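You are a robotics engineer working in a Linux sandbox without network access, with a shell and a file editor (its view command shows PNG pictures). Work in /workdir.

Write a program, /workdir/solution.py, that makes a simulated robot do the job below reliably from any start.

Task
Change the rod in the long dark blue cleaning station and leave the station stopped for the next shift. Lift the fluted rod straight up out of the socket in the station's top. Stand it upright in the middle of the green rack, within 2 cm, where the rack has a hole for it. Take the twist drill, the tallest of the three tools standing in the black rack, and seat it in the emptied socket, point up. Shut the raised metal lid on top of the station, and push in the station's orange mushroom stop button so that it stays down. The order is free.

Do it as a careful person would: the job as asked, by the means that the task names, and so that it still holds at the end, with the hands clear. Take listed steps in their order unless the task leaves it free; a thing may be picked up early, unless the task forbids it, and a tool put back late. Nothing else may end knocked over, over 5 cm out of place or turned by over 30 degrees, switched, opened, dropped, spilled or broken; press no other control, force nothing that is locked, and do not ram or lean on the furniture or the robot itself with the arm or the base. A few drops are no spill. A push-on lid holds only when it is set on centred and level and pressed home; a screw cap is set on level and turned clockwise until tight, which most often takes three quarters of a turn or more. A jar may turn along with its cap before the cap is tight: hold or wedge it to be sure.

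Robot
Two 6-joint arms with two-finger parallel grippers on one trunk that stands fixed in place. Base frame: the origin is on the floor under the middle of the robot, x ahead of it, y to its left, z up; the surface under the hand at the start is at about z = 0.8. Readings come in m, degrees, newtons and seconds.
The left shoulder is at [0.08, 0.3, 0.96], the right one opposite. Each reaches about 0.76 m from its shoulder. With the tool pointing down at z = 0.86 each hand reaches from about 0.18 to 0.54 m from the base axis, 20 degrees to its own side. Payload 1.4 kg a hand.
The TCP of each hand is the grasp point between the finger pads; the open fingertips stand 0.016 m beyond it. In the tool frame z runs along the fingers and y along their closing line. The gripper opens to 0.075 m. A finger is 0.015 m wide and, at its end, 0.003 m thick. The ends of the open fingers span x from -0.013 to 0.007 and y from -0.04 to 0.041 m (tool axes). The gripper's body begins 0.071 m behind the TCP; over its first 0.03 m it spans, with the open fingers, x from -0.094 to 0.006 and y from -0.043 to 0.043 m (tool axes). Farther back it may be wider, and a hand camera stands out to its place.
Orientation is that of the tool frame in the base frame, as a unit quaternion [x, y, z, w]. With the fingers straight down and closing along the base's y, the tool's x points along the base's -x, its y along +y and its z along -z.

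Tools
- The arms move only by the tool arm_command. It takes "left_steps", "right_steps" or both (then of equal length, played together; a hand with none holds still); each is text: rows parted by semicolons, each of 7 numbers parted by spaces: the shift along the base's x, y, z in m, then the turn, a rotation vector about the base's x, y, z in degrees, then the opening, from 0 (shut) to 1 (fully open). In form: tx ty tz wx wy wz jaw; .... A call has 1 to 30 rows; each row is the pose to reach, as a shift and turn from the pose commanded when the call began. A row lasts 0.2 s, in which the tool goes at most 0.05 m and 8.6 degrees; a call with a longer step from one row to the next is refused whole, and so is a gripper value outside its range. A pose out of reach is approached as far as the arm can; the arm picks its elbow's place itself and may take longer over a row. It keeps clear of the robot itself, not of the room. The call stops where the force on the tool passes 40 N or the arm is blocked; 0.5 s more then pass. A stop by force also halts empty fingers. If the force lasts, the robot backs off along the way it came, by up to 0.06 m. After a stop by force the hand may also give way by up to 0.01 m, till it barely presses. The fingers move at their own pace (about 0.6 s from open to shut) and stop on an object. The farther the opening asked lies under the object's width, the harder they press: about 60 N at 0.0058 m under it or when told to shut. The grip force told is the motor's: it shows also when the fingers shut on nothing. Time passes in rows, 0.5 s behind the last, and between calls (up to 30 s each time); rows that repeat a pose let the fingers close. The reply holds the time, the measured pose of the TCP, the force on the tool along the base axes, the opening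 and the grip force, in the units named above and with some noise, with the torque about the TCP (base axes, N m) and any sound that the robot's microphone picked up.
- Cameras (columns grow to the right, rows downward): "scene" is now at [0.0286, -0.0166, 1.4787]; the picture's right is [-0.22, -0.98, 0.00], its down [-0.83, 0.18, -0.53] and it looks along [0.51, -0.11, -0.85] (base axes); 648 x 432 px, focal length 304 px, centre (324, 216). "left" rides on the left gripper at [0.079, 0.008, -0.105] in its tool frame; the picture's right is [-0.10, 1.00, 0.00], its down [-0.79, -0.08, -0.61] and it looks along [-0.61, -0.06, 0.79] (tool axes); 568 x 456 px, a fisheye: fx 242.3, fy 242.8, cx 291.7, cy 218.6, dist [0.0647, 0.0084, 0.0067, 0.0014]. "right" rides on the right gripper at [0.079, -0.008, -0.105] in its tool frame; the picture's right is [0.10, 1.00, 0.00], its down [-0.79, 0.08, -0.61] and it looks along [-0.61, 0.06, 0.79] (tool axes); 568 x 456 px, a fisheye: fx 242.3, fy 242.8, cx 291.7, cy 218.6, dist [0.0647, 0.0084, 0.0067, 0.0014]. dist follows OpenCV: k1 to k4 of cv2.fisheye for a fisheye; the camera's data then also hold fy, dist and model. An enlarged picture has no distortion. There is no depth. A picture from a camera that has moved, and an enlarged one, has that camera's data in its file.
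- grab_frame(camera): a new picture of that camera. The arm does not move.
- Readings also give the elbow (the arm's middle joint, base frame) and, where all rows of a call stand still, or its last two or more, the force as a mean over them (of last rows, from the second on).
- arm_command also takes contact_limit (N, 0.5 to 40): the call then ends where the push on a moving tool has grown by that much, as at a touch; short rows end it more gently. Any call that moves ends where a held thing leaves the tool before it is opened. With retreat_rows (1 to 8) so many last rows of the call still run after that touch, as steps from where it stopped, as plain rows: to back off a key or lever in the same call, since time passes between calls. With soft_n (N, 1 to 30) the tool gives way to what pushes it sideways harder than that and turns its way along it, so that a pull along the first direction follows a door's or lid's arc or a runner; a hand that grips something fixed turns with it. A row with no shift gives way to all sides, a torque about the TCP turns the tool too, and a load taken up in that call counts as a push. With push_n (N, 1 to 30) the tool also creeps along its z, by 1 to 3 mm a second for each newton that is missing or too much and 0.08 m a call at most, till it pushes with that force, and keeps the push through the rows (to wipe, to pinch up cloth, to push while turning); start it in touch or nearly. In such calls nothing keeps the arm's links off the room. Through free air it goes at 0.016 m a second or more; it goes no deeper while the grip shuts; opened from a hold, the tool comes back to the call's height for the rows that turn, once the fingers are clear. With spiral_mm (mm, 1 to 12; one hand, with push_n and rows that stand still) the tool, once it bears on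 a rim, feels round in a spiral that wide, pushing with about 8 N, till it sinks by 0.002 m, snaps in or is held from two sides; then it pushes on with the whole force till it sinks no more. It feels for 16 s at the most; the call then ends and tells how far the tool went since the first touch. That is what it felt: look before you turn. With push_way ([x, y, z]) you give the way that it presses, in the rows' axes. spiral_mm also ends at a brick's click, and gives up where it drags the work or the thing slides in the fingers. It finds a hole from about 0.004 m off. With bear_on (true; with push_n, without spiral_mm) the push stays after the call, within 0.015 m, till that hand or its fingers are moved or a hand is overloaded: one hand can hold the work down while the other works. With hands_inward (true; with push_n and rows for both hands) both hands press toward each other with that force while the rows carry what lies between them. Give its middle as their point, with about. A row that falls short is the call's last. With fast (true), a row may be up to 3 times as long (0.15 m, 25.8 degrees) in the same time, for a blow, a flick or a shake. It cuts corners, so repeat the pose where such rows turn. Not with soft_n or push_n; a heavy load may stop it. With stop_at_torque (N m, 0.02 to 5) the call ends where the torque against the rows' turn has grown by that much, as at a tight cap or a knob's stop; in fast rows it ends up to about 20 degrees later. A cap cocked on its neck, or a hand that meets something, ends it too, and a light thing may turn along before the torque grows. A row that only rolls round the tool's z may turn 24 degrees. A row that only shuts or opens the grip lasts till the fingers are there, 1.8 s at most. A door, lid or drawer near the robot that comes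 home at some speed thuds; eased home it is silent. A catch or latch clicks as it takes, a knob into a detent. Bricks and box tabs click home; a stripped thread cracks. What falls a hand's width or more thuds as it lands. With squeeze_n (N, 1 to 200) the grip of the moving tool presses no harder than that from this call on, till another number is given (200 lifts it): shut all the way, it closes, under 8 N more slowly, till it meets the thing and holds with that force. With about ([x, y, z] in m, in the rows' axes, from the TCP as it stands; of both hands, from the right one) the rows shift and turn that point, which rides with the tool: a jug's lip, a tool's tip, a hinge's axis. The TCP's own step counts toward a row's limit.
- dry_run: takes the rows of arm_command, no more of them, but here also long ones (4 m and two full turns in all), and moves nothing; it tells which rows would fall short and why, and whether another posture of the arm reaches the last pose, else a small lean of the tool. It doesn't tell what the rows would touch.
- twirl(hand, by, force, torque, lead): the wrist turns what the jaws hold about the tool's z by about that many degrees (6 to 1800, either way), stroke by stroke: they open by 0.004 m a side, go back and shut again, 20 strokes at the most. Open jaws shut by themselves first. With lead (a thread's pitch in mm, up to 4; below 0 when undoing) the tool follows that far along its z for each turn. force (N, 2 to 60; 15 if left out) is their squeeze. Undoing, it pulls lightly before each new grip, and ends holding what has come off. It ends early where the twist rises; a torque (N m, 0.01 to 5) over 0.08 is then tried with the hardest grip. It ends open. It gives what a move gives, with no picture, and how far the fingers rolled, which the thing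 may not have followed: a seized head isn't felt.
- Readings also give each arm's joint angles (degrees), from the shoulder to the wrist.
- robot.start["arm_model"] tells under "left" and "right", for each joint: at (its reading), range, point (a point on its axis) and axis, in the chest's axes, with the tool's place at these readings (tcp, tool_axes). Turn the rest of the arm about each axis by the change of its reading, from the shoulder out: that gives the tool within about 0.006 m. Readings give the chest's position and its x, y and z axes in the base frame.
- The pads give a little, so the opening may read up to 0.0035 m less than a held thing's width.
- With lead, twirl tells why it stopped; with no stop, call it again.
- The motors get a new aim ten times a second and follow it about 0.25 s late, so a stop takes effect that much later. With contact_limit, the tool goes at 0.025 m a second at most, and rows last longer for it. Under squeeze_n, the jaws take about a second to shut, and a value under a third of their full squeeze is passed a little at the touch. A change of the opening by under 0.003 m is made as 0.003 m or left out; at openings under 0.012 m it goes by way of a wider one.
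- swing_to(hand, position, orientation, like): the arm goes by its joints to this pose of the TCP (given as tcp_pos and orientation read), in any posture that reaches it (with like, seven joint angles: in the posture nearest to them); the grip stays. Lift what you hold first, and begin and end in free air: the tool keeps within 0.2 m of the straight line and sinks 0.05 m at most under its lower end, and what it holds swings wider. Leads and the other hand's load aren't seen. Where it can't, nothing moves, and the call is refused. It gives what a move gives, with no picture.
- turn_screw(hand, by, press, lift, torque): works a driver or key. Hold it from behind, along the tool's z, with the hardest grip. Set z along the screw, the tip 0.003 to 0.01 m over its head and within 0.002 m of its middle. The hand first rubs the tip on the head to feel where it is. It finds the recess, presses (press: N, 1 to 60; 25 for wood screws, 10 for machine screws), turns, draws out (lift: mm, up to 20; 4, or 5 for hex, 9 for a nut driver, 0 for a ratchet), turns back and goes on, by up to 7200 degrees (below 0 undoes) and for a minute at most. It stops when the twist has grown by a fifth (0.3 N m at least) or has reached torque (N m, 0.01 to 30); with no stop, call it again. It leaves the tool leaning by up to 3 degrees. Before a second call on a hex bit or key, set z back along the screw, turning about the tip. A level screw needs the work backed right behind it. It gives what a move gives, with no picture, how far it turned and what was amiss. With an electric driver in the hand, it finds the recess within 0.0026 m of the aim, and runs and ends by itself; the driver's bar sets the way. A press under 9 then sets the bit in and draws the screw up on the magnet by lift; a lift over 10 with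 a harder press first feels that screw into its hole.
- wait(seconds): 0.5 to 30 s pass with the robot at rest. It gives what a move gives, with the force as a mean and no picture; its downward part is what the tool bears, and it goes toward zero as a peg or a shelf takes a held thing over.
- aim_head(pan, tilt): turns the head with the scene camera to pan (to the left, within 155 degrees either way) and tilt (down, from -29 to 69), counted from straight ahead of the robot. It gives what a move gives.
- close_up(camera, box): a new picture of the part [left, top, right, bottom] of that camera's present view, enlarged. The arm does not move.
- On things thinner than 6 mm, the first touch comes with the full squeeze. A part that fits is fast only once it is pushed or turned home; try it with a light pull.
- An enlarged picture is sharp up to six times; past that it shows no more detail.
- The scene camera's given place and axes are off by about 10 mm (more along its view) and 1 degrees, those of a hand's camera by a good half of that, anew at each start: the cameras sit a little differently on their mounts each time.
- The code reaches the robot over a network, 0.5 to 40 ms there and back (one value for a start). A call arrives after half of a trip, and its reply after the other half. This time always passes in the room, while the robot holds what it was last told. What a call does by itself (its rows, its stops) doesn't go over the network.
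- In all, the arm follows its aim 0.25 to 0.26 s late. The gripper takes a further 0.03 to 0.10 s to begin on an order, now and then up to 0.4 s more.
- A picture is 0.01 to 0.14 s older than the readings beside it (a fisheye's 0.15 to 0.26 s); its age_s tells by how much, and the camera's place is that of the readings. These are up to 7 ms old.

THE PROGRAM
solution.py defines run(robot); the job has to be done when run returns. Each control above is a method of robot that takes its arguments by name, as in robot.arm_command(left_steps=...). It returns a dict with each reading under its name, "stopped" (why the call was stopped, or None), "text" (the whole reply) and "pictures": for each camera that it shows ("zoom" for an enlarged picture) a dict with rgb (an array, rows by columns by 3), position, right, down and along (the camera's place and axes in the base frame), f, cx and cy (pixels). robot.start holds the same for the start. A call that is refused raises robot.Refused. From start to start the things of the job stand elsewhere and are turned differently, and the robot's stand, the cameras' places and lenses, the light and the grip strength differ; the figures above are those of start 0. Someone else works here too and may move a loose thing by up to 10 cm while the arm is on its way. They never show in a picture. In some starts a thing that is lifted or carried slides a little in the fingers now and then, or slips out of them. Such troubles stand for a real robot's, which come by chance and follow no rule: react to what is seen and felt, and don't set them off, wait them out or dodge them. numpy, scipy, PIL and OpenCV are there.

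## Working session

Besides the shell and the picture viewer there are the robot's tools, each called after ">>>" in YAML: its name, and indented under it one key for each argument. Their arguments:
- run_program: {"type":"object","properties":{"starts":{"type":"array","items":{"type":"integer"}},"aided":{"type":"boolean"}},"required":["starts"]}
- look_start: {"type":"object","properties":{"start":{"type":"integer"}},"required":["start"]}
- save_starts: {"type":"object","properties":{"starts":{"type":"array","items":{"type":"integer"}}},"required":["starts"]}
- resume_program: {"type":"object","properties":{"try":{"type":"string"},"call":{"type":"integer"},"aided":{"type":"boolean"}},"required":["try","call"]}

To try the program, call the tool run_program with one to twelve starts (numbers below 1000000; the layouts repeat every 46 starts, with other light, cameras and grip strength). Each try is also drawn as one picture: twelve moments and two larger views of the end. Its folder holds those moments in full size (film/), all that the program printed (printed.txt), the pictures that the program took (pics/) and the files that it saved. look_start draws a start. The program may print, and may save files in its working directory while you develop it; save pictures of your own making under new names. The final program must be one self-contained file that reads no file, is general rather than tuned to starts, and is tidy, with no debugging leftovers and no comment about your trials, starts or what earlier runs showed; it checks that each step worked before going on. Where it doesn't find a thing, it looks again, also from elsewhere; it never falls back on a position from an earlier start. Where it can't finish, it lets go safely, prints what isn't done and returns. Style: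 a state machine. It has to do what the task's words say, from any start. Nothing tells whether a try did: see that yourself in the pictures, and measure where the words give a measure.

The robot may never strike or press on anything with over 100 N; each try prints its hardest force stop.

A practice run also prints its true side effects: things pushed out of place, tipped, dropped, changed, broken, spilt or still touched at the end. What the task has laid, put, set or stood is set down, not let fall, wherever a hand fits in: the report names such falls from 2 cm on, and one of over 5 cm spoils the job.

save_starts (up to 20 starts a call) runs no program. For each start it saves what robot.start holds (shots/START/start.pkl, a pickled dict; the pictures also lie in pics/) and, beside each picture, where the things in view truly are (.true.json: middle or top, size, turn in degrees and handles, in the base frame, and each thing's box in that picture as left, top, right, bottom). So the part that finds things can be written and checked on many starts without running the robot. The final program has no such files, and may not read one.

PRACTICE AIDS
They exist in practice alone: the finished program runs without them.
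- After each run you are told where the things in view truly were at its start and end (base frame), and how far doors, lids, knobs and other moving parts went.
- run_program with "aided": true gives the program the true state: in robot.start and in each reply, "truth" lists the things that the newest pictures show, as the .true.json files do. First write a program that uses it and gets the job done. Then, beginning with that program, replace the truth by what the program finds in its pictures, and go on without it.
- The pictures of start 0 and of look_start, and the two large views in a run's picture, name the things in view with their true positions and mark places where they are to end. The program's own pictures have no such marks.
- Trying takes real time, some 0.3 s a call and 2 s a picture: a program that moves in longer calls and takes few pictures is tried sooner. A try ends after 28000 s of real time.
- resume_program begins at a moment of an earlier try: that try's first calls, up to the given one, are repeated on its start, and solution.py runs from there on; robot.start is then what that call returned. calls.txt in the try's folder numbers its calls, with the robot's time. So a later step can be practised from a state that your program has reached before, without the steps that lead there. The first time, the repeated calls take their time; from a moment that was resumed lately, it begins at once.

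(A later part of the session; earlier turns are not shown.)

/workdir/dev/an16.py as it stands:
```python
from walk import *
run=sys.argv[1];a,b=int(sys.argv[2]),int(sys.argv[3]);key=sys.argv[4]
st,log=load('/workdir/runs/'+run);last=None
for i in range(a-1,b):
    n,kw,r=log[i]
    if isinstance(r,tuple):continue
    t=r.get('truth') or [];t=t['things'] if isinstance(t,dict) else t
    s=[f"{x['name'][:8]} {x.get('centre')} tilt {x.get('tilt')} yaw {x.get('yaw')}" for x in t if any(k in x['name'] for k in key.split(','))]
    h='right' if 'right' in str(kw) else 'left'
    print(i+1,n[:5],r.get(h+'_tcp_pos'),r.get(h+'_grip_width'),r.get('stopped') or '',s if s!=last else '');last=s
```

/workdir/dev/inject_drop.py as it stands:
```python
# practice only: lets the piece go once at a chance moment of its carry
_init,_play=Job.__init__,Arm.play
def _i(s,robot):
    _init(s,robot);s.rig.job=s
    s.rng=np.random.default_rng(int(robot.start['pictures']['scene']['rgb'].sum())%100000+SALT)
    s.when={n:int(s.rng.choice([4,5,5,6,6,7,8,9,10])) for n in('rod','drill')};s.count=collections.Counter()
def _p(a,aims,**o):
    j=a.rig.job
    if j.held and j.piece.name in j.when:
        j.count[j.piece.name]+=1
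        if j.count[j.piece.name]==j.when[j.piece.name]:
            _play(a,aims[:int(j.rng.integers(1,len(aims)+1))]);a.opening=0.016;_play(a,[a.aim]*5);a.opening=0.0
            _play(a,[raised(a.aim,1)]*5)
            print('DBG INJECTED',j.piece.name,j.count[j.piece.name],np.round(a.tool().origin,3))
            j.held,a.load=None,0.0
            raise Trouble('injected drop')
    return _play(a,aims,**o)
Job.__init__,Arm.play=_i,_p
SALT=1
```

```bash
cd /workdir/dev; sed -i '/j.held,a.load=None,0.0/d' inject_drop.py; grep -E "INJ|take_piece|stands \[0.[5-9]|DBG (pick|held|plan|tools|sighted|pinch|fetch|ways|new|holes)" ../runs/032_start12/dbg.txt | awk '$1>=557 && $1<=640' | cut -c1-150 | head -32; python3 an16.py 032_start12 546 600 'drill,short end' | grep -v close | grep "\['" | sed "s/'//g; s/arm_c//; s/short en/mill/g; s/yaw [-0-9.]*//g" | cut -c1-210 | head -24
```

```text
557 DBG stands [0.6789 0.844 ] [np.float64(-3.5), np.float64(6.3)]
557 DBG state take_piece
557 DBG plan [10.2  9.   4.6  4.2  4.2  2.7  3.9  2.3  2.1  1.9 -3.8 -4.3] 25
561 DBG holes [16 16  7 15 16  6 16  5 16  6 15 14] [ 1.6 -0.1  1. ]
564 DBG holes [16 16  7 12 14  5 13  5 13  8 12 10] [ 0.6  0.8 -0.2]
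565 DBG pick [-2.2  2.  -1.8] [ 2.5 -0.7]
566 DBG pick [ 0.4 -0.6  1.9] [1.1 0.3]
568 take_piece: the fingers missed the drill
576 DBG holes [14 12  5 12 15 16 14 14 16  7  9 14] [ 0.6 -0.3  0.3]
576 DBG sighted black rack [-1. -4.  0.]
585 DBG stands [0.964 0.991] [np.float64(-4.4), np.float64(5.5)]
585 DBG state take_piece
585 DBG plan [10.4  9.   4.9  4.6  4.5  3.1  4.2  2.7  2.4  2.3 -3.8 -4.1] 75
590 DBG holes [11 13  9 12 13 16  3 16 14  6  3 14] [-5.6  8.1  0.2]
593 DBG holes [11 11  5  2 14 16  7  8 15  7  2  0] [-0.1  0.6  0.5]
594 DBG pick [-0.1  1.3  0.6] [ 0.5 -0.8]
595 DBG held 0.0081 [54.8 -0.5 25.7] [-0.903  0.011 -0.43 ]
600 take_piece: the right arm was stopped: stopped in row 4 (right hand): the held thing left the tool; the commanded pose is now the measured one
603 DBG holes [13 15  7 14 14  7 13 16 16  0  8 16] [0.5 0.1 0.7]
603 DBG sighted black rack [ 6. -7. -1.]
609 DBG stands [0.7778 0.1204] [np.float64(-3.1), np.float64(5.2)]
626 DBG new [[0.357, -0.338, 0.8], [0.464, -0.286, 0.8]] 6 False
627 DBG ways 0.176 1.56 0 [(19, [[0.347, -0.309, 0.842], [0.415, -0.258, 0.869]]), (20, [[0.351, -0.309, 0.839], [0.431, -0.27, 0.839]])]
627 DBG fetch 10.5 right False [ 0.381 -0.283  0.869] [42.  0. 28.] [-0.94  0.   -0.34] 0.036 [  7.  25. 100.  57.   1. -29.]
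631 DBG fetch 19.0 right True [ 0.434 -0.267  0.852] [75.  0. 29.] [-0.98  0.   -0.22] 0.036 [  8.  49.  67.  76.   3. -16.]
634 DBG fetch 19.0 right True [ 0.432 -0.266  0.852] [75.  0. 29.] [-0.98  0.   -0.22] 0.036 [  9.  49.  68.  75.   3. -15.]
546  [0.3757, -0.3115, 0.8712] 0.0084  [carbide  [0.371, -0.313, 0.853] tilt 0 , mill [0.409, -0.312, 0.844] tilt 0 , mill [0.332, -0.277, 0.844] tilt 0 , mill [0.307, -0.059, 0.844] tilt 0 ]
547  [0.3765, -0.3116, 0.8717] 0.0084  [carbide  [0.372, -0.313, 0.853] tilt 0 , mill [0.409, -0.312, 0.844] tilt 0 , mill [0.332, -0.277, 0.844] tilt 0 , mill [0.307, -0.059, 0.844] tilt 0 ]
548  [0.3766, -0.3115, 0.8846] 0.0084  [carbide  [0.372, -0.313, 0.865] tilt 0 , mill [0.409, -0.312, 0.844] tilt 0 , mill [0.332, -0.277, 0.844] tilt 0 , mill [0.307, -0.059, 0.844] tilt 0 ]
549  [0.3765, -0.3114, 0.8959] 0.0084  [carbide  [0.372, -0.313, 0.877] tilt 0 , mill [0.409, -0.312, 0.844] tilt 0 , mill [0.332, -0.277, 0.844] tilt 0 , mill [0.307, -0.059, 0.844] tilt 0 ]
550  [0.3783, -0.3119, 0.9054] 0.0084  [carbide  [0.373, -0.314, 0.886] tilt 1 , mill [0.409, -0.312, 0.844] tilt 0 , mill [0.332, -0.277, 0.844] tilt 0 , mill [0.307, -0.059, 0.844] tilt 0 ]
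551  [0.3752, -0.3121, 0.9397] 0.0084  [carbide  [0.37, -0.314, 0.92] tilt 0 , mill [0.409, -0.312, 0.844] tilt 0 , mill [0.332, -0.277, 0.844] tilt 0 , mill [0.307, -0.059, 0.844] tilt 0 ]
552  [0.3756, -0.3126, 0.9408] 0.0162  [carbide  [0.394, -0.313, 0.869] tilt 34 , mill [0.41, -0.313, 0.844] tilt 3 , mill [0.332, -0.277, 0.844] tilt 0 , mill [0.307, -0.059, 0.844] tilt 0 ]
554  [0.3385, -0.3071, 0.9941] 0.0  [carbide  [0.394, -0.313, 0.869] tilt 34 , mill [0.332, -0.277, 0.844] tilt 0 , mill [0.41, -0.313, 0.844] tilt 3 , mill [0.307, -0.059, 0.844] tilt 0 ]
559  [0.3737, -0.3134, 0.9505] 0.0299  [carbide  [0.394, -0.313, 0.869] tilt 34 , mill [0.41, -0.313, 0.844] tilt 3 , mill [0.332, -0.277, 0.844] tilt 0 , mill [0.307, -0.059, 0.844] tilt 0 ]
567  [0.378, -0.3129, 0.8734] 0.0  [carbide  [0.403, -0.281, 0.839] tilt 90 , mill [0.409, -0.312, 0.844] tilt 0 , mill [0.332, -0.277, 0.844] tilt 0 , mill [0.307, -0.059, 0.844] tilt 0 ]
574  [0.3374, -0.2794, 0.9939] 0.0299  [carbide  [0.403, -0.281, 0.839] tilt 90 , mill [0.332, -0.277, 0.844] tilt 0 , mill [0.409, -0.312, 0.844] tilt 0 , mill [0.307, -0.059, 0.844] tilt 0 ]
587  [0.4027, -0.3102, 1.0158] 0.0299  [carbide  [0.403, -0.281, 0.839] tilt 90 , mill [0.409, -0.312, 0.844] tilt 0 , mill [0.332, -0.277, 0.844] tilt 0 , mill [0.307, -0.059, 0.844] tilt 0 ]
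595  [0.4097, -0.3071, 0.8687] 0.0081  [carbide  [0.403, -0.281, 0.839] tilt 90 , mill [0.41, -0.313, 0.844] tilt 2 , mill [0.332, -0.277, 0.844] tilt 0 , mill [0.307, -0.059, 0.844] tilt 0 ]
597  [0.4098, -0.3068, 0.8782] 0.0081  [carbide  [0.403, -0.281, 0.839] tilt 90 , mill [0.409, -0.312, 0.853] tilt 2 , mill [0.332, -0.277, 0.844] tilt 0 , mill [0.307, -0.059, 0.844] tilt 0 ]
598  [0.4098, -0.3071, 0.89] 0.0081  [carbide  [0.403, -0.281, 0.839] tilt 90 , mill [0.409, -0.312, 0.865] tilt 2 , mill [0.332, -0.277, 0.844] tilt 0 , mill [0.307, -0.059, 0.844] tilt 0 ]
599  [0.4094, -0.3063, 0.9026] 0.0081  [carbide  [0.403, -0.281, 0.839] tilt 90 , mill [0.409, -0.312, 0.877] tilt 2 , mill [0.332, -0.277, 0.844] tilt 0 , mill [0.307, -0.059, 0.844] tilt 0 ]
600  [0.4134, -0.3077, 0.9578] 0.0 stopped in row 4 (right hand): the held thing left the tool; the commanded pose is now the measured one [carbide  [0.403, -0.281, 0.839] tilt 90 , mill [0.375, -0.31, 0.839] t
```

```bash
cd /workdir; ls; ls dev; ls runs | tail -20; wc -l src/*.py; cat src/p5_job.py
```

```text
__pycache__
dev
kin.py
kin2.py
mont.py
old
pics
runs
shots
solution.py
src
start0
tab.py
tab2.py
__pycache__
an1.py
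an10.py
an11.py
an12.py
an13.py
an14.py
an15.py
an16.py
an17.py
an18.py
an19.py
an2.py
an20.py
an21.py
an22.py
an23.py
an24.py
an3.py
an4.py
an5.py
an6.py
an7.py
an8.py
an9.py
b1.py
b2.py
b3.py
b4.py
b5.py
b6.py
b7.py
base.py
build.py
ed.py
feas.py
feet.pkl
feet.py
fit1.py
foot2.py
foot3.py
foot4.py
h1.py
h2.py
harness.py
held.pkl
held.py
hk.py
inject.py
inject_drop.py
moves.pkl
pv.py
rep.py
short.sh
show.sh
slides.py
slips.py
stops.py
tips.pkl
tips.py
tips2.py
tools.pkl
tools.py
tools2.py
tools3.py
vis.py
walk.py
wrapper.py
028_start23
029_start0
029_start1
029_start3
029_start4
030_start30
030_start31
030_start32
031_start30
031_start33
031_start35
031_start36
031_start46
031_start47
031_start48
031_start57
032_start12
032_start25
032_start33
032_start4
  212 src/p1_core.py
  502 src/p2_vision.py
  252 src/p3_arm.py
  143 src/p4_plan.py
  724 src/p5_job.py
 1833 total
class Job:
    """The state machine. Each state is a method that checks its own work and gives the next state."""

    def __init__(self, robot):
        self.rig = Rig(robot)
        self.arms = [Arm(self.rig, 'left'), Arm(self.rig, 'right')]
        self.worker = None
        self.green, self.black, self.socket = Rack('green rack', 3, True), Rack('black rack', 4, False), Socket()
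        self.button = None
        self.rod, self.drill = Piece('rod', 0.1), Piece('drill', 0.089)
        self.piece, self.held = None, None
        self.before, self.ways, self.fluted, self.misses = None, [], 0.0, []
        self.agenda = [self.begin, self.survey, self.press_button, self.inspect, self.shut_lid,
                       self.choose_rod, self.choose_drill, self.finish]
        self.done, self.failures, self.steps = set(), collections.Counter(), 0

    # ---- getting about ----

    def nearer(self, point):
        return self.arms[int(point[1] < 0)]

    def blocks(self, but=None):
        """What the hands must keep clear of, but for the tool in one hole."""
        found = [block(Frame([0, 0, 0]), [0, -2, 0], [2, 2, TABLE + 0.016]),
                 block(Frame([0, 0, 0]), [-1, -0.45, 0], [0.17, 0.45, 0.89]),
                 block(self.button, [-0.025, -0.05, 0], [0.15, 0.05, CAP_HEIGHT])]
        if 'lid' not in self.done:
            found.append(block(self.socket.frame, [-0.02, -0.07, 0], [0.065, -0.02, 0.145]))
        for holder in (self.green, self.black, self.socket):
            found.append(block(holder.frame, [*holder.low, -0.1], [*holder.high, 0]))
            found += [block(Hole(holder, index).mouth(), [-ROD_RADIUS, -ROD_RADIUS, 0], [ROD_RADIUS, ROD_RADIUS, height])
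                      for index, height in holder.tools.items()
                      if Hole(holder, index) != but]
        return found

    def ground(self, point):
        """The height of the surface under a point."""
        for holder in (self.socket, self.green, self.black):
            local = holder.frame.local(point)[:2]
            if (holder.low < local).all() and (local < holder.high).all():
                return holder.frame(np.r_[local, 0])[2]
        return (self.green.frame.origin[2] + self.black.frame.origin[2]) / 2 + TABLE - RACK_TOP

    def balls(self, arm):
        """The balls that cover a hand and what it holds."""
        if not self.held or arm is not self.worker:
            return HAND_BALLS
        return np.vstack([HAND_BALLS, np.c_[self.held(np.linspace(0, self.piece.length * UP, 6)), np.full(6, 0.008)]])

    def travel(self, arm, goal):
        """Takes an arm to these joint angles over the things on the bench, by the shortest way that is clear."""
        start, blocks, balls = arm.joints(), self.blocks(), self.balls(arm)
        if abs(start[0]) > 1.3 and start[1] < -0.3:
            arm.swing(folded(goal[0]))
            start = arm.joints()

        def gap(stops):
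            return min(clearance(arm.tool(a + (b - a) * part), blocks, balls)
                       for a, b in zip([start] + stops, stops) for part in np.linspace(0, 1, 16))

        enough = min(0.035, *(clearance(arm.tool(q), blocks, balls) - 0.002 for q in (start, goal)))
        ways = [[goal]] + [[raised(start, by), raised(goal, by), goal] for by in (12, 25)]
        arm.swing(*max(ways, key=lambda stops: min(gap(stops), enough)))

    def park(self, arm):
        if abs(arm.joints()[0]) < 1.3:
            self.travel(arm, folded(arm.joints()[0]))
        arm.swing(folded(1.4 * arm.side))

    def view_from(self, arm, point, stands):
        """Goes to the first stand (heading, pitch, way back, height) that the arm reaches with ease."""
        for heading, pitch, back, height in stands:
            tool = Frame(point - back * level(heading) + height * UP, facing(heading, pitch))
            if arm.leeway(tool) > 4:
                return self.travel(arm, arm.reach(tool))
        raise Trouble(f'the {arm.name} hand cannot get a view of {np.round(point, 2)}')

    def withdraw(self):
        """Lifts each hand that is near something straight off it."""
        for arm in self.arms:
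            for _ in range(8):
                if not self.button or clearance(arm.tool(), self.blocks(), self.balls(arm)) > 0.025:
                    break
                with contextlib.suppress(Trouble):
                    arm.line(arm.lifted(0.015), step=0.004)

    # ---- looking ----

    def search(self, rack):
        """Finds a rack with the head, sweeping the bench."""
        for tilt_by, x in ((0, 0.36), (6, 0.45), (-6, 0.28)):
            for y in sorted((0.0, 0.3, -0.3, 0.6, -0.6), key=lambda y: abs(y - rack.frame.origin[1])):
                near = Frame([x, y, RACK_TOP], rack.frame.axes)
                view = self.rig.head(np.degrees(np.arctan2(y, x)), min(62 - 25 * abs(y) + tilt_by, 68))
                view = self.rig.picture('scene', view.box(near(circle(16) * 0.24), 120))
                frame = rack.find(view, near, 0.26, 0.15, FROM_HEAD)
                if frame:
                    view = self.rig.picture('scene', self.rig.picture('scene').box(frame(rack.holes * 2.4), 110))
                    frame = rack.refine(view, frame, (0.004, 0.004, 0.01), FROM_HEAD)
                if frame:
                    rack.frame, rack.overview = frame, (view, frame)
                    return
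        raise Trouble(f'the {rack.name} was not found')

    def sight_rack(self, rack):
        """Looks at a rack from above with the hand's camera. Gives the picture and the rack's frame in it."""
        arm = self.worker
        for attempt, back in enumerate((0.03, 0.1, 0.03, 0.06)):
            if attempt == 2:
                self.park(arm)
                self.search(rack)
            middle = rack.frame.origin
            heading = bearing(arm.side, middle) + (0, 20, -20)[self.failures.total() % 3]
            self.view_from(arm, middle, [(heading, pitch, back + more, 0.145 + back / 2) for pitch, more in (
                (62, 0.01), (70, 0), (80, 0), (90, 0), (52, 0.05), (44, 0.09), (36, 0.15))])
            frame = rack.find(arm.look(), rack.frame, 0.19, 0.4, LOOSE)
            if frame:
                view = arm.look(frame(rack.holes * 1.5) + np.array([0, 0.08])[:, None, None] * UP)
                frame = rack.refine(view, frame, (0.003, 0.003, 0.006), LOOSE, whole=True)
            if frame:
                print('DBG sighted', rack.name, np.round(1000 * (frame.origin - rack.frame.origin)))
                rack.frame = frame
                return view, frame
        raise Trouble(f'the {rack.name} is not where it was seen')

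    def sight_station(self, arm, near, finder, size):
        """Finds the socket's ring or the button's disc with the hand's camera."""
        heading = bearing(arm.side, near.origin)
        for aside, height in ((0.035, 0.14), (-0.035, 0.12), (0.0, 0.16)):
            self.view_from(arm, near.origin + arm.side * aside * level(heading + 90),
                           [(heading, pitch, back, height) for back in (0.11, 0.14, 0.17) for pitch in (35, 28)])
            first = finder(arm.look(near(circle(8) * 0.1)), near, 0.08, LOOSE)
            frame = first and finder(arm.look(first(circle(8) * size)), first, 0.01, LOOSE)
            if frame and np.linalg.norm(frame.origin - first.origin) < 0.009:
                return frame
        raise Trouble('a part of the station is not where it was expected')

    def scan(self):
        """Looks at the whole bench with the head, with both arms out of the way."""
        for arm in self.arms:
            self.park(arm)
        middle = Frame([0.59, self.socket.frame.origin[1] - 0.1, TABLE]) if self.before is None else self.before.frame
        wide = self.rig.head(np.degrees(np.arctan2(middle.origin[1], 0.55)), 52)
        corners = np.array([[x, y, 0] for x in (-0.21, 0.21) for y in (-0.19, 0.19)])
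        tiles = [wide.box(middle(corners + [x, y, 0]), 100) for x in (-0.2, 0.2) for y in (-0.36, 0, 0.36)]
        return Scan([self.rig.picture('scene', box) for box in tiles], middle, (0.4, 0.54))

    def sight(self, holder):
        if holder is self.socket:
            holder.frame = self.sight_station(self.worker, self.button * Frame(BUTTON_TO_SOCKET), holder.find, 0.03)
        else:
            self.sight_rack(holder)

    def track(self, holder, must=True):
        """Follows the socket or a rack from close by. Gives the picture, or None if it was not made out."""
        near = holder.frame
        around = near(holder.holes[:, None] + circle(8) * 0.022)
        view = self.worker.look(np.vstack([*around, near(0.02 * UP)]))
        for reach in ((0.004, 0.007, 0.003), (0.014, 0.012, 0.012), (0.028, 0.02, 0.028))[:2 + must]:
            frame = holder.refine(view, near, reach, TIGHT if holder is self.socket else LOOSE)
            if frame:
                holder.frame = frame
                return view
        if must:
            raise Trouble(f'the {holder.name} was lost from view')
        return None

    # ---- handling rods ----

    def holding(self):
        return 0.005 < self.worker.width() < 0.013

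    def check_hold(self):
        if not self.holding():
            raise Trouble('the fingers hold nothing')

    def plan_grasp(self, hole):
        """The heading and the grasp for the piece in a hole, such that it can be set into its goal as well."""
        arm, piece, blocks, plans = self.worker, self.piece, self.blocks(hole), []
        for pitch, ahead in itertools.product(np.arange(25, 12, -2.5), (0.0, 0.005)):
            held = grasp(piece.length, pitch, ahead)
            (here, heading), (there, _) = (h.best_heading(arm, held, blocks) for h in (hole, piece.goal))
            plans.append((min(here, there, 8) + 0.1 * pitch - 300 * ahead, heading, held))
        _, heading, held = max(plans, key=lambda plan: plan[0])
        print('DBG plan', np.round([p[0] for p in plans], 1), round(heading - bearing(arm.side, hole.mouth().origin)))
        return heading, held

    def take(self, hole):
        """Lifts the piece straight out of a hole."""
        arm, depth = self.worker, hole.holder.depth
        heading, held = self.plan_grasp(hole)
        arm.grip(hole.holder.opening)
        self.travel(arm, arm.reach(hole.hover(arm, held, heading, 0.055)))
        over = max(0.016, self.piece.length - depth + 0.018 - held.local(np.zeros(3))[2])
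        arm.arrive(hole.hover(arm, held, heading, over, over - 0.014))
        self.track(hole.holder)
        arm.line(hole.pose(held, heading, 0.0), step=0.008)
        arm.steer(held, hole.mouth(heading) * Frame(-0.008 * UP))
        self.track(hole.holder, must=False)
        bottom = hole.mouth(heading) * Frame(-depth * UP)
        for gain in GAINS:
            arm.steer(held, bottom, gain)
            foot = bottom.inverse() * arm.tool() * held
            print('DBG pick', np.round(1000 * foot.origin, 1), np.round(np.degrees(foot.up[:2]), 1))
            if np.abs(foot.origin / [0.0025, 0.002, 0.003]).max() < 1 and np.abs(foot.up[:2]).max() < 0.035:
                break
        arm.grip(0.0)
        if not self.holding():
            arm.grip(hole.holder.opening)
            raise Trouble(f'the fingers missed the {self.piece.name}')
        found = arm.tool().inverse() * bottom
        self.held = Frame(found.origin * [1, 0, 1], align(held.up, unit(found.up * [1, 0, 1])) @ held.axes)
        print('DBG held', arm.width(), np.round(1000 * found.origin, 1), np.round(found.up, 3))
        hole.holder.tools.pop(hole.index, None)
        arm.bear(ROD_WEIGHT)
        for _ in range(6):
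            height = self.foot(hole, heading).origin[2]
            print('DBG lift', np.round(1000 * self.foot(hole, heading).origin, 1))
            if height > 0.003:
                break
            arm.line(arm.tool().shifted(min(0.008 - height, 0.012) * hole.mouth().up), step=0.004)
        arm.line(hole.hover(arm, self.held, heading, 0.06))
        self.check_hold()

    def foot(self, hole, heading):
        """The frame of the held rod's foot, as seen from a hole's mouth."""
        return hole.mouth(heading).inverse() * self.worker.tool() * self.held

    def look_at_foot(self, slides):
        """A close picture of where the held rod's foot may be, with the camera's place in the tool frame."""
        arm = self.worker
        view = arm.look((arm.tool() * self.held)(np.outer([-max(slides) - 0.012, 0.018 - min(slides)], UP)))
        return view.carried(arm.tool().inverse())

    def measure_held(self, views, slides, swing):
        """Tells how the rod now sits in the fingers, trying how far it may have slid. Its foot may have swung so far."""
        feet = [Silhouette(views, self.held, -slide - 0.011, -slide + 0.016).foot() for slide in slides]
        feet = [(score - 30 * np.linalg.norm(place), place) for score, place in feet
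                if score and np.linalg.norm(place[:2]) < swing]
        print('DBG slid', [(round(s, 2), np.round(1000 * p, 1).tolist()) for s, p in feet])
        if feet:
            _, place = max(feet, key=lambda foot: foot[0])
            up = unit(self.held.local(np.zeros(3))[2] * UP - place)
            self.held = self.held * Frame(place, align(UP, up))
        return bool(feet)

    def come_over(self, hole):
        """Brings the held rod over a hole and measures how it has slid in the fingers. Gives the heading."""
        arm = self.worker
        for measured in range(3):
            planned = self.held
            score, heading = hole.best_heading(arm, planned, self.blocks())
            print('DBG put', round(score, 1), round(heading - bearing(arm.side, hole.mouth().origin)))
            if measured and score < -8:
                raise Trouble(f'the {hole.holder.name} is out of reach with this grasp')
            self.travel(arm, arm.reach(hole.hover(arm, planned, heading, 0.065) * Frame([0, 0.014, 0])))
            views = [self.look_at_foot(SLIDES)]
            for height, aside in ((0.055, -0.014), (0.045, 0.0)):
< truncated lines 369-520 >
...  print('DBG bar', np.round(ends, 3).tolist())
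        if score < 0.16:
            raise Trouble(f'the {self.piece.name} was not made out where it lies')
        return ends, fluted

    def plan_lay(self):
        """The tool's pose for laying the held piece on the bare table, such that it can then be taken by the right end."""
        arm, setter, length, blocks = self.worker, self.nearer(self.socket.frame.origin), self.piece.length, self.blocks()
        room = self.before.room(self.socket.frame([*self.socket.low, 0])[0] - 0.02)
        final, plans = grasp(length, 16, shallow(16)), []
        spots = np.argwhere(room[::24, ::24] > 0.04) * 24
        for spot, heading in itertools.product(spots, range(0, 360, 20)):
            cells = spot + np.outer([-0.5, 0.5], level(heading)[:2]) * length / Scan.cell
            free = ndimage.map_coordinates(room, cells.T, order=0).min()
            middle = self.before.places[tuple(spot)] + self.head_error()
            middle[2] = self.ground(middle) + ROD_RADIUS
            ends = middle + np.outer([-0.5, 0.5], level(heading)) * length
            if free < 0.032 or setter.leeway(lying(*ends) * final.inverse()) < -40:
                continue
            again = ease(setter, lying(*ends) * final.inverse(), blocks, 0.036)
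            for rise in np.arange(-3, 4) * 0.015:
                tool = lying(*(ends + np.outer(np.maximum([rise, -rise], 0), UP))) * self.held.inverse()
                score = ease(arm, tool, blocks, 0.02)
                plans.append((score + 3 * min(score, 0) + again - 80 * abs(rise) + 100 * min(free, 0.08), tool))
        if not plans:
            raise Trouble('there is no room on the table')
        score, tool = max(plans, key=lambda plan: plan[0])
        print('DBG lay', round(score, 1), np.round((tool * self.held)([[0, 0, 0], [0, 0, length]]), 3).tolist(), np.round(np.degrees(solve(arm.side, tool)[0])))
        return tool

    def let_go(self):
        """Lowers the held piece onto what is under it, and opens the fingers."""
        arm = self.worker
        lowest = arm.tool()(np.vstack([self.held(np.outer([0, self.piece.length], UP)), TIP]))
        drop = min(point[2] - ROD_RADIUS - self.ground(point) for point in lowest)
        down = arm.tool().shifted(-drop * UP)
        arm.line(down.shifted(min(drop, 0.012) * UP), step=0.012)
        arm.line(down.shifted(-0.006 * UP), step=0.004)
        arm.bear(0.0)
        arm.grip(0.016)
        self.held = None
        arm.grip(0.03)
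        arm.line(arm.lifted(0.05), step=0.008)

    # ---- the states ----

    def next_part(self):
        self.failures.clear()
        self.steps = 0
        return self.agenda.pop(0)

    def begin(self):
        for arm in self.arms:
            arm.grip(FULL_OPENING)
            arm.swing(arm.joints() + np.radians([0, -12, -10, 5, 0, 0]))
            arm.anchor(np.radians([40 * arm.side, -20, 100, -15, 0, 0]))
            arm.find_camera()
            arm.swing(folded(1.4 * arm.side))
        return self.next_part

    def survey(self):
        for pan, tilt in ((0, 48), (-25, 45), (25, 45), (-50, 40), (0, 30)):
            view = self.rig.head(pan, tilt)
            button = find_button(view, Frame([0.7, 0, STATION_TOP]), (0.3, 0.8), FROM_HEAD)
            if button:
                break
        else:
            raise Trouble('the stop button was not found')
        place = view.meet(view.project(button.origin), Frame(STATION_TOP * UP)) + STATION_TOP * UP
        self.button = Frame(place, spin(2, station_turn(view, place)))
        self.socket.frame = self.button * Frame(BUTTON_TO_SOCKET)
        self.socket.tools[0] = self.rod.length - self.socket.depth
        for rack, beside in ((self.green, 0.05), (self.black, -0.15)):
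            rack.frame = Frame([0.35, self.socket.frame.origin[1] + beside, RACK_TOP])
            self.search(rack)
        self.worker = self.nearer(self.socket.frame.origin)
        return self.next_part

    def press_button(self):
        arm = self.nearer(self.button.origin)
        arm.grip(0.0)
        disc = arm.learn(self.sight_station(arm, self.button, find_button, 0.065), STATION_TOP)
        heading = bearing(arm.side, disc.origin)

        def over(height):
            return Frame(disc(height * UP), facing(heading, pitch)) * Frame(-TIP)

        for pitch in (40, 35, 30, 25, 20, 15):
            if arm.leeway(over(0.06)) > 8:
                break
        arm.line(over(CAP_HEIGHT + 0.025))
        view = arm.look(disc(circle(8) * 0.06))
        disc = find_button(view, disc, 0.01, LOOSE) or disc
        print('DBG cap before', cap_height(view, disc), pitch)
        self.rig.sounds.clear()
        arm.line(over(CAP_HEIGHT - 0.002), step=0.006)
        for force in range(4 + 3 * self.failures.total(), 21, 2):
            if arm.bear(-force, TIP, rows=4) or self.rig.heard('click'):
                break
        print('DBG force', force, self.rig.sounds, disc.local(arm.tool()(TIP)))
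        arm.bear(0.0, rows=4)
        arm.swing(arm.reach(over(CAP_HEIGHT + 0.025)))
        view = arm.look(disc(circle(8) * 0.06))
        disc = find_button(view, disc, 0.01, LOOSE)
        down = self.rig.heard('click') or (disc and cap_height(view, disc) < CAP_HEIGHT - 0.7 * CAP_TRAVEL)
        print('DBG cap after', disc and cap_height(view, disc))
        arm.line(arm.tool().shifted(0.04 * UP - 0.1 * level(heading)))
        if not down:
            raise Trouble('the stop button did not stay down')
        self.done.add('button')
        if arm is not self.worker:
            self.park(arm)
        return self.next_part

    def inspect(self):
        """Tells what stands in the racks, and which tool is the drill."""
        if self.failures['inspect']:
            self.park(self.worker)
        for rack in (self.green, self.black):
            if self.failures['inspect']:
                self.search(rack)
            close = self.sight_rack(rack)
            rack.measure_tools([rack.overview, close])
            rack.frame = self.worker.learn(rack.frame, RACK_TOP)
            print('DBG tools', rack.name, {k: round(float(v), 3) for k, v in rack.tools.items()})
        heights = sorted(self.black.tools.values())
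        if len(heights) < 2 or heights[-1] - heights[-2] < 0.007:
            raise Trouble('no tool in the black rack is plainly the tallest')
        self.drill.home = Hole(self.black, max(self.black.tools, key=self.black.tools.get))
        return self.next_part

    def shut_lid(self):
        arm = self.worker
        arm.grip(0.0)
        self.sight(self.socket)
        self.socket.frame = arm.learn(self.socket.frame, STATION_TOP)

        def at(x, y, z):
            """The fingertips at a place by the socket, or as near as the arm is long."""
            place = self.socket.frame([x, y, z])
            tool = Frame(place, facing(bearing(arm.side, place), 8)) * Frame(-TIP)
            return tool * Frame(min(solve(arm.side, tool)[1] - 0.002, 0) * UP)

        arm.line(at(-0.09, -0.005, 0.085))
        self.rig.sounds.clear()
        arm.line(at(-0.04, -0.005, 0.106))
        arm.line(at(-0.002, -0.012, 0.106), step=0.01)
        for y, z in ((-0.065, 0.1), (-0.095, 0.088), (-0.11, 0.08), (-0.12, 0.072), (-0.13, 0.066)):
            arm.line(at(-0.002, y, z), step=0.008)
            print('DBG lid', y, self.rig.sounds)
            if self.rig.heard('click'):
                break
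        arm.line(at(-0.06, -0.06, 0.11))
        if not self.rig.heard('click'):
            raise Trouble('the lid did not fall shut')
        self.done.add('lid')
        return self.next_part

    def choose_rod(self):
        self.piece = self.rod
        self.rod.hole = self.rod.home = Hole(self.socket, 0)
        self.rod.goal = Hole(self.green, 4)
        self.before = self.scan()
        return self.take_piece

    def choose_drill(self):
        if self.socket.tools or not self.drill.home:
            return self.next_part
        self.piece = self.drill
        self.drill.hole, self.drill.goal = self.drill.home, Hole(self.socket, 0)
        self.worker, self.before = self.nearer(self.socket.frame.origin), self.scan()
        self.sight(self.black)
        return self.take_piece

    def take_piece(self):
        self.take(self.piece.hole)
        return self.set_piece

    def set_piece(self):
        goal = self.piece.goal
        if goal.holder is not self.socket or self.failures:
            self.sight(goal.holder)
        self.piece.hole = goal
        self.put(goal)
        return self.find_piece

    def put_back(self):
        """Returns the piece to where it came from, for a fresh grasp."""
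        self.sight(self.piece.home.holder)
        self.piece.hole = self.piece.home
        self.put(self.piece.home)
        return self.find_piece

    def find_piece(self):
        """Looks whether the piece stands where it was last worked at, or in a hole nearby."""
        piece, last = self.piece, self.piece.hole
        holder = last.holder
        holder.tools[last.index] = piece.length - holder.depth
        self.sight(holder)
        del holder.tools[last.index]
        free = [Hole(holder, index) for index in range(len(holder.holes)) if index not in holder.tools]
        for hole in sorted(free, key=lambda hole: hole != last):
            if self.stands_in(hole):
                piece.hole, holder.tools[hole.index] = hole, piece.length - holder.depth
                if hole != piece.goal:
                    return self.take_piece
                self.done.add(piece.name)
                return self.next_part
        return self.seek_piece

    def seek_piece(self):
        """Looks with the head where the piece has got to."""
        self.worker = self.nearer(self.socket.frame.origin)
        scan, error = self.scan(), self.head_error()
        wide, sightings = self.rig.picture('scene'), []
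        for ends in scan.new_bars(self.before):
            eye, rays = scan.eye + error, ends - scan.eye
            ways = self.ways_to_lie(eye, rays)
            print('DBG new', np.round(ends, 3).tolist(), len(ways), self.is_standing_tool(eye, rays))
            if ways and not self.is_standing_tool(eye, rays):
                view = self.rig.picture('scene', wide.box(ends[:, None] + circle(8) * 0.03, 70))
                score, _, fluted = fit_bar(view.carried(Frame(error)), ways[0][1], 0.008)
                tried = sum(np.linalg.norm(place - ways[0][1].mean(0)) < 0.015 for place in self.misses)
                print('DBG ways', round(score, 3), round(fluted, 2), tried, [(round(1000 * d), np.round(e, 3).tolist()) for d, e in ways[:2]])
                sightings.append((score - 4 * ways[0][0] - 0.06 * tried, ways, fluted))
        if not sightings:
            raise Trouble(f'the {self.piece.name} was not found on the bench')
        _, self.ways, self.fluted = max(sightings, key=lambda sighting: sighting[0])
        return self.fetch_piece

    def fetch_piece(self):
        """Picks the piece up from where it lies."""
        ways, fluted = self.ways, self.fluted
        self.misses.append(ways[0][1].mean(0))
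        plan = self.plan_fetch(ways[0][1][::1 if fluted > 0 else -1], self.arms)
        arm = self.worker = plan.arm
        for rise, reach in ((0.08, 0.04), (0.04, 0.02)):
            ends, more = self.sight_bar(plan, ways, rise, reach)
            ways, fluted = [(0.0, ends)], fluted + more / 2
            plan = self.plan_fetch(ends[::1 if fluted > 0 else -1], [arm])
        arm.grip(plan.opening)
        self.travel(arm, arm.reach(arm.drawn_in(plan.tool.shifted(0.04 * UP))))
        arm.arrive(arm.drawn_in(plan.tool.shifted(0.018 * UP)), step=0.008)
        arm.line(plan.tool.shifted(-0.01 * UP), step=0.004)
        for _ in range(2):
            print('DBG touch', np.round(1000 * (arm.tool().origin - plan.tool.origin), 1))
            if arm.tool().origin[2] > plan.tool.origin[2] - 0.003:
                arm.lower(0.008)
        print('DBG touch', np.round(1000 * (arm.tool().origin - plan.tool.origin), 1))
        if arm.tool().origin[2] < plan.tool.origin[2] + 0.01:
            arm.shut_slowly()
        print('DBG pinch', arm.width(), np.round(1000 * (arm.tool().origin - plan.tool.origin), 1))
        if not self.holding():
            arm.swing(arm.reach(arm.lifted(0.02)))
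            raise Trouble(f'the fingers missed the {self.piece.name}')
        self.held, arm.load, arm.bearer = plan.held, ROD_WEIGHT, np.zeros(3)
        self.misses.clear()
        arm.swing(arm.reach(arm.lifted(0.015)))
        arm.line(arm.lifted(0.06), step=0.012)
        self.check_hold()
        return self.set_piece if plan.final else self.lay_piece

    def lay_piece(self):
        """Lays the piece on the table, for a fresh grasp."""
        arm = self.worker
        if self.failures['lay_piece'] < 2:
            tool = self.plan_lay()
            self.travel(arm, arm.reach(arm.drawn_in(tool.shifted(0.05 * UP))))
            arm.arrive(tool.shifted(0.025 * UP), step=0.01)
        self.let_go()
        return self.seek_piece

    def finish(self):
        for arm in self.arms:
            self.park(arm)
        return None

    def after_trouble(self, state):
        """The state to go on with: the same once more, a way round the trouble, or the next part of the job."""
        self.failures[state.__name__] += 1
        if self.held and not self.holding():
            self.held, self.worker.load = None, 0.0
        self.withdraw()
        if state in (self.begin, self.survey, self.finish):
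            return state if self.failures.total() < 3 else None
        if state in (self.press_button, self.inspect, self.shut_lid, self.choose_drill):
            return state if self.failures.total() < 4 else self.next_part
        if self.held and state in (self.take_piece, self.set_piece):
            return self.put_back if state == self.set_piece and self.failures['set_piece'] % 2 == 0 else self.set_piece
        if self.held:
            return self.lay_piece
        return self.seek_piece if state in (self.fetch_piece, self.lay_piece) else self.find_piece

    def step(self, state):
        """Runs a state and gives the next one. A part of the job that takes too many is given up."""
        self.steps += 1
        if self.steps > (44 if self.held else 36):
            return self.next_part()
        try:
            return state()
        except Trouble as trouble:
            print(f'{state.__name__}: {trouble}')
            return self.after_trouble(state)


def run(robot):
    job = Job(robot)
    state = job.next_part
    while state:
        print('DBG state', state.__name__)
        state = job.step(state)
    for part, left in (('button', 'the stop button is not pressed'), ('lid', 'the lid is not shut'),
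                       ('rod', 'the rod is not in the green rack'), ('drill', 'the drill is not in the socket')):
        if part not in job.done:
            print(f'Not done: {left}.')
```

```bash
cd /workdir; sed -n 232,400p src/p5_job.py
```

```text
        view = arm.look((arm.tool() * self.held)(np.outer([-max(slides) - 0.012, 0.018 - min(slides)], UP)))
        return view.carried(arm.tool().inverse())

    def measure_held(self, views, slides, swing):
        """Tells how the rod now sits in the fingers, trying how far it may have slid. Its foot may have swung so far."""
        feet = [Silhouette(views, self.held, -slide - 0.011, -slide + 0.016).foot() for slide in slides]
        feet = [(score - 30 * np.linalg.norm(place), place) for score, place in feet
                if score and np.linalg.norm(place[:2]) < swing]
        print('DBG slid', [(round(s, 2), np.round(1000 * p, 1).tolist()) for s, p in feet])
        if feet:
            _, place = max(feet, key=lambda foot: foot[0])
            up = unit(self.held.local(np.zeros(3))[2] * UP - place)
            self.held = self.held * Frame(place, align(UP, up))
        return bool(feet)

    def come_over(self, hole):
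        """Brings the held rod over a hole and measures how it has slid in the fingers. Gives the heading."""
        arm = self.worker
        for measured in range(3):
            planned = self.held
            score, heading = hole.best_heading(arm, planned, self.blocks())
            print('DBG put', round(score, 1), round(heading - bearing(arm.side, hole.mouth().origin)))
            if measured and score < -8:
                raise Trouble(f'the {hole.holder.name} is out of reach with this grasp')
            self.travel(arm, arm.reach(hole.hover(arm, planned, heading, 0.065) * Frame([0, 0.014, 0])))
            views = [self.look_at_foot(SLIDES)]
            for height, aside in ((0.055, -0.014), (0.045, 0.0)):
                arm.line(hole.hover(arm, planned, heading, height) * Frame([0, aside, 0]), step=0.012)
                views.append(self.look_at_foot(SLIDES))
            self.measure_held(views, SLIDES, 0.03)
            arm.arrive(hole.hover(arm, self.held, heading, 0.022, 0.012), step=0.01)
            self.check_hold()
            self.track(hole.holder)
            if (self.measure_held([self.look_at_foot(SLIDES)], SLIDES, 0.014)
                    and self.held.up @ planned.up > np.cos(0.07) and score > -8):
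                break
            arm.line(arm.lifted(0.03))
        return heading

    def find_mouth(self, hole, heading, aim):
        """Steers the held rod's foot to just over a place in a hole's mouth and lowers it. Tells whether it went in."""
        arm = self.worker
        for step, gain in enumerate(GAINS):
            mouth = hole.mouth(heading)
            descent = jacobian(arm.side, arm.joints(), mouth.origin)[:3] @ arm.dip() @ mouth.axes
            arm.steer(self.held, mouth * Frame(aim - (0.005 if step else 0.009) * descent), gain)
            self.check_hold()
            self.track(hole.holder)
            if not step:
                self.measure_held([self.look_at_foot(SLIDES[:2])], SLIDES[:2], 0.011)
            foot = self.foot(hole, heading)
            height = foot.origin[2]
            off = foot.origin + max(height, 0) * descent - aim
            print('DBG seek', np.round(1000 * off[:2], 1), np.round(1000 * height, 1), np.round(np.degrees(foot.up[:2]), 1))
            if height < -0.0025 or (np.linalg.norm(off[:2]) < 0.001 and height < 0.01 and np.abs(foot.up[:2]).max() < 0.05):
                break
        above = arm.aim
        for push in (0.0035, 0.004, 0.006, 0.007):
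            arm.lower(np.clip(height, 0, 0.012) + push, SWAY * (height < 0.0005))
            self.track(hole.holder, must=False)
            before, (*off, height) = height, self.foot(hole, heading).origin
            print('DBG down', np.round(1000 * self.foot(hole, heading).origin, 1))
            if height < -0.003:
                return True
            if (np.abs(off - aim[:2]) > [0.003, 0.0025]).any() or height > max(before - 0.001, 0.003):
                break
        arm.approach(above)
        return False

    def sink(self, hole, heading):
        """Takes the rod's foot down to the bottom of the hole that it is in."""
        arm, stalls, before = self.worker, 0, np.inf
        arm.lower(np.clip(self.foot(hole, heading).origin[2] + 0.009, 0, 0.005))
        while True:
            left = hole.holder.depth + self.foot(hole, heading).origin[2]
            stalls, before = stalls + (left > before - 0.0015), left
            print('DBG seat', np.round(1000 * self.foot(hole, heading).origin, 1))
            if left < 0.002 or stalls > 1:
                break
            arm.line(arm.tool().shifted(-min(left, 0.005) * hole.mouth().up), step=0.004)
        arm.bear(-2.0)
        left = hole.holder.depth + self.foot(hole, heading).origin[2]
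        print('DBG pushed', np.round(1000 * self.foot(hole, heading).origin, 1))
        arm.bear(0.0)
        if left > 0.009:
            raise Trouble(f'the {self.piece.name} does not go down in the {hole.holder.name}')

    def put(self, hole):
        """Sets the held piece down to the bottom of a hole, lets go and lifts the hand off it."""
        arm = self.worker
        arm.bear(ROD_WEIGHT, rows=1)
        heading = self.come_over(hole)
        if not any(self.find_mouth(hole, heading, np.array([beyond, 0, 0])) for beyond in AIMS):
            raise Trouble(f'the hole of the {hole.holder.name} was not found')
        self.sink(hole, heading)
        arm.grip(hole.holder.opening)
        held, self.held = self.held, None
        hole.holder.tools[hole.index] = self.piece.length - hole.holder.depth
        arm.swing(arm.reach(arm.lifted(0.02)))
        arm.line(hole.hover(arm, held, heading, 0.055))

    def stands_in(self, hole):
        mouth = hole.mouth()
        view = self.worker.look(mouth([[0, 0, 0], [0, 0, 0.02]]))
        return Silhouette([view], mouth, 0.003, 0.016).stands()

    # ---- picking up a rod that has fallen ----

    def head_error(self):
        """The shift from where the head sees the racks to where the working hand sees them."""
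        return np.mean([rack.frame.origin - rack.overview[1].origin for rack in (self.green, self.black)], 0)

    def ways_to_lie(self, eye, rays):
        """The ends of the piece for each way in which it could lie or lean with them on two rays, the likeliest first."""
        ways = []
        floors = [self.ground(point) for point in (np.zeros(3), self.green.frame.origin, self.socket.frame.origin)]
        for floor, rise in itertools.product(floors, np.arange(-8, 9) * 0.12 * self.piece.length):
            heights = floor + ROD_RADIUS + np.maximum([rise, -rise], 0)
            ends = eye + rays * ((heights - eye[2]) / rays[:, 2])[:, None]
            middle, length = ends.mean(0), np.linalg.norm(ends[1] - ends[0])
            rests = ends[heights.argmin()] if rise else middle
            doubt = abs(length - self.piece.length - 0.003) + 0.006 * (rise != 0)
            if abs(self.ground(rests) - floor) < 0.015 and self.ground(middle) < middle[2] + 0.004:
                ways.append((doubt, middle + (ends - middle) * self.piece.length / length))
        ways.sort(key=lambda way: way[0])
        return [way for way in ways if way[0] < ways[0][0] + 0.014][:6]

    def is_standing_tool(self, eye, rays):
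        """Whether two rays both pass by one of the tools that are known to stand in the holes."""
        for holder in (self.green, self.black, self.socket):
            for index, height in holder.tools.items():
                axis = Hole(holder, index).mouth()(np.linspace(0, height * UP, 8)) - eye
                if np.linalg.norm(np.cross(axis[:, None], unit(rays)), axis=-1).min(0).max() < 0.014:
                    return True
        return False

    def plan_fetch(self, ends, arms):
        """The best way to pick up the piece that lies from foot to tip."""
        length, blocks, setter = self.piece.length, self.blocks(), self.nearer(self.socket.frame.origin)
        slope = abs(ends[0, 2] - ends[1, 2]) / length
        widest = 15 + 150 * slope ** 4
        flip = Frame(length * UP, spin(0, np.pi))
        holds = [(pinch(pitch, shallow(pitch), height) * end, -abs(height / length - 0.5) * 4 + pitch / 40, False)
                 for pitch in (20, 0, -15, -30, -45, -55, -62, -70) for end in (Frame(np.zeros(3)), flip)
                 for height in np.linspace(0.018, length - 0.018, 5)]
        for pitch in (25, 20, 16, 12.5) if slope < 0.08 and setter in arms else ():
            held = grasp(length, pitch, shallow(pitch))
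            there = self.piece.goal.best_heading(setter, held, blocks)[0]
            holds += [(held, 5 + min(there, 8) / 2, True)] if there > -2 else []
        plans = []
        for held, worth, final in holds:
            grip = lying(*ends)(held.local(TIP)[2] * UP)
            for arm, askew, roll in itertools.product([setter] if final else arms, (0, 12, -12, 24, -24, 38, -38),
                                                      np.linspace(-widest, widest, 3 + 2 * int(5 * slope))):
                bar = lying(*(grip + (ends - grip) @ spin(2, np.radians(askew)).T))
                tool = bar * Frame(np.zeros(3), spin(2, np.radians(roll))) * held.inverse()
                opening = 0.036 + 0.03 * np.tan(np.radians(abs(askew)))
                score = ease(arm, tool, blocks, opening)
                score += 3 * min(score, 0) + worth - 3 * abs(roll) / widest - 4 * (arm is not setter)
                score -= abs(askew) / 8 / max(-tool.up[2], 0.2) ** 2
                plans.append(Fetch(score, arm, tool, held, opening, final and self.ground(grip) > grip[2] - 0.01))
        plan = max(plans, key=lambda plan: plan.score)
        print('DBG fetch', round(plan.score, 1), plan.arm.name, plan.final, np.round(plan.tool.origin, 3), np.round(plan.held.origin * 1000),
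              np.round(plan.held.up, 2), round(plan.opening, 3), np.round(np.degrees(solve(plan.arm.side, plan.tool)[0])))
        if plan.score < -40:
            raise Trouble(f'the {self.piece.name} lies out of reach')
        return plan

    def sight_bar(self, plan, ways, rise, reach):
```

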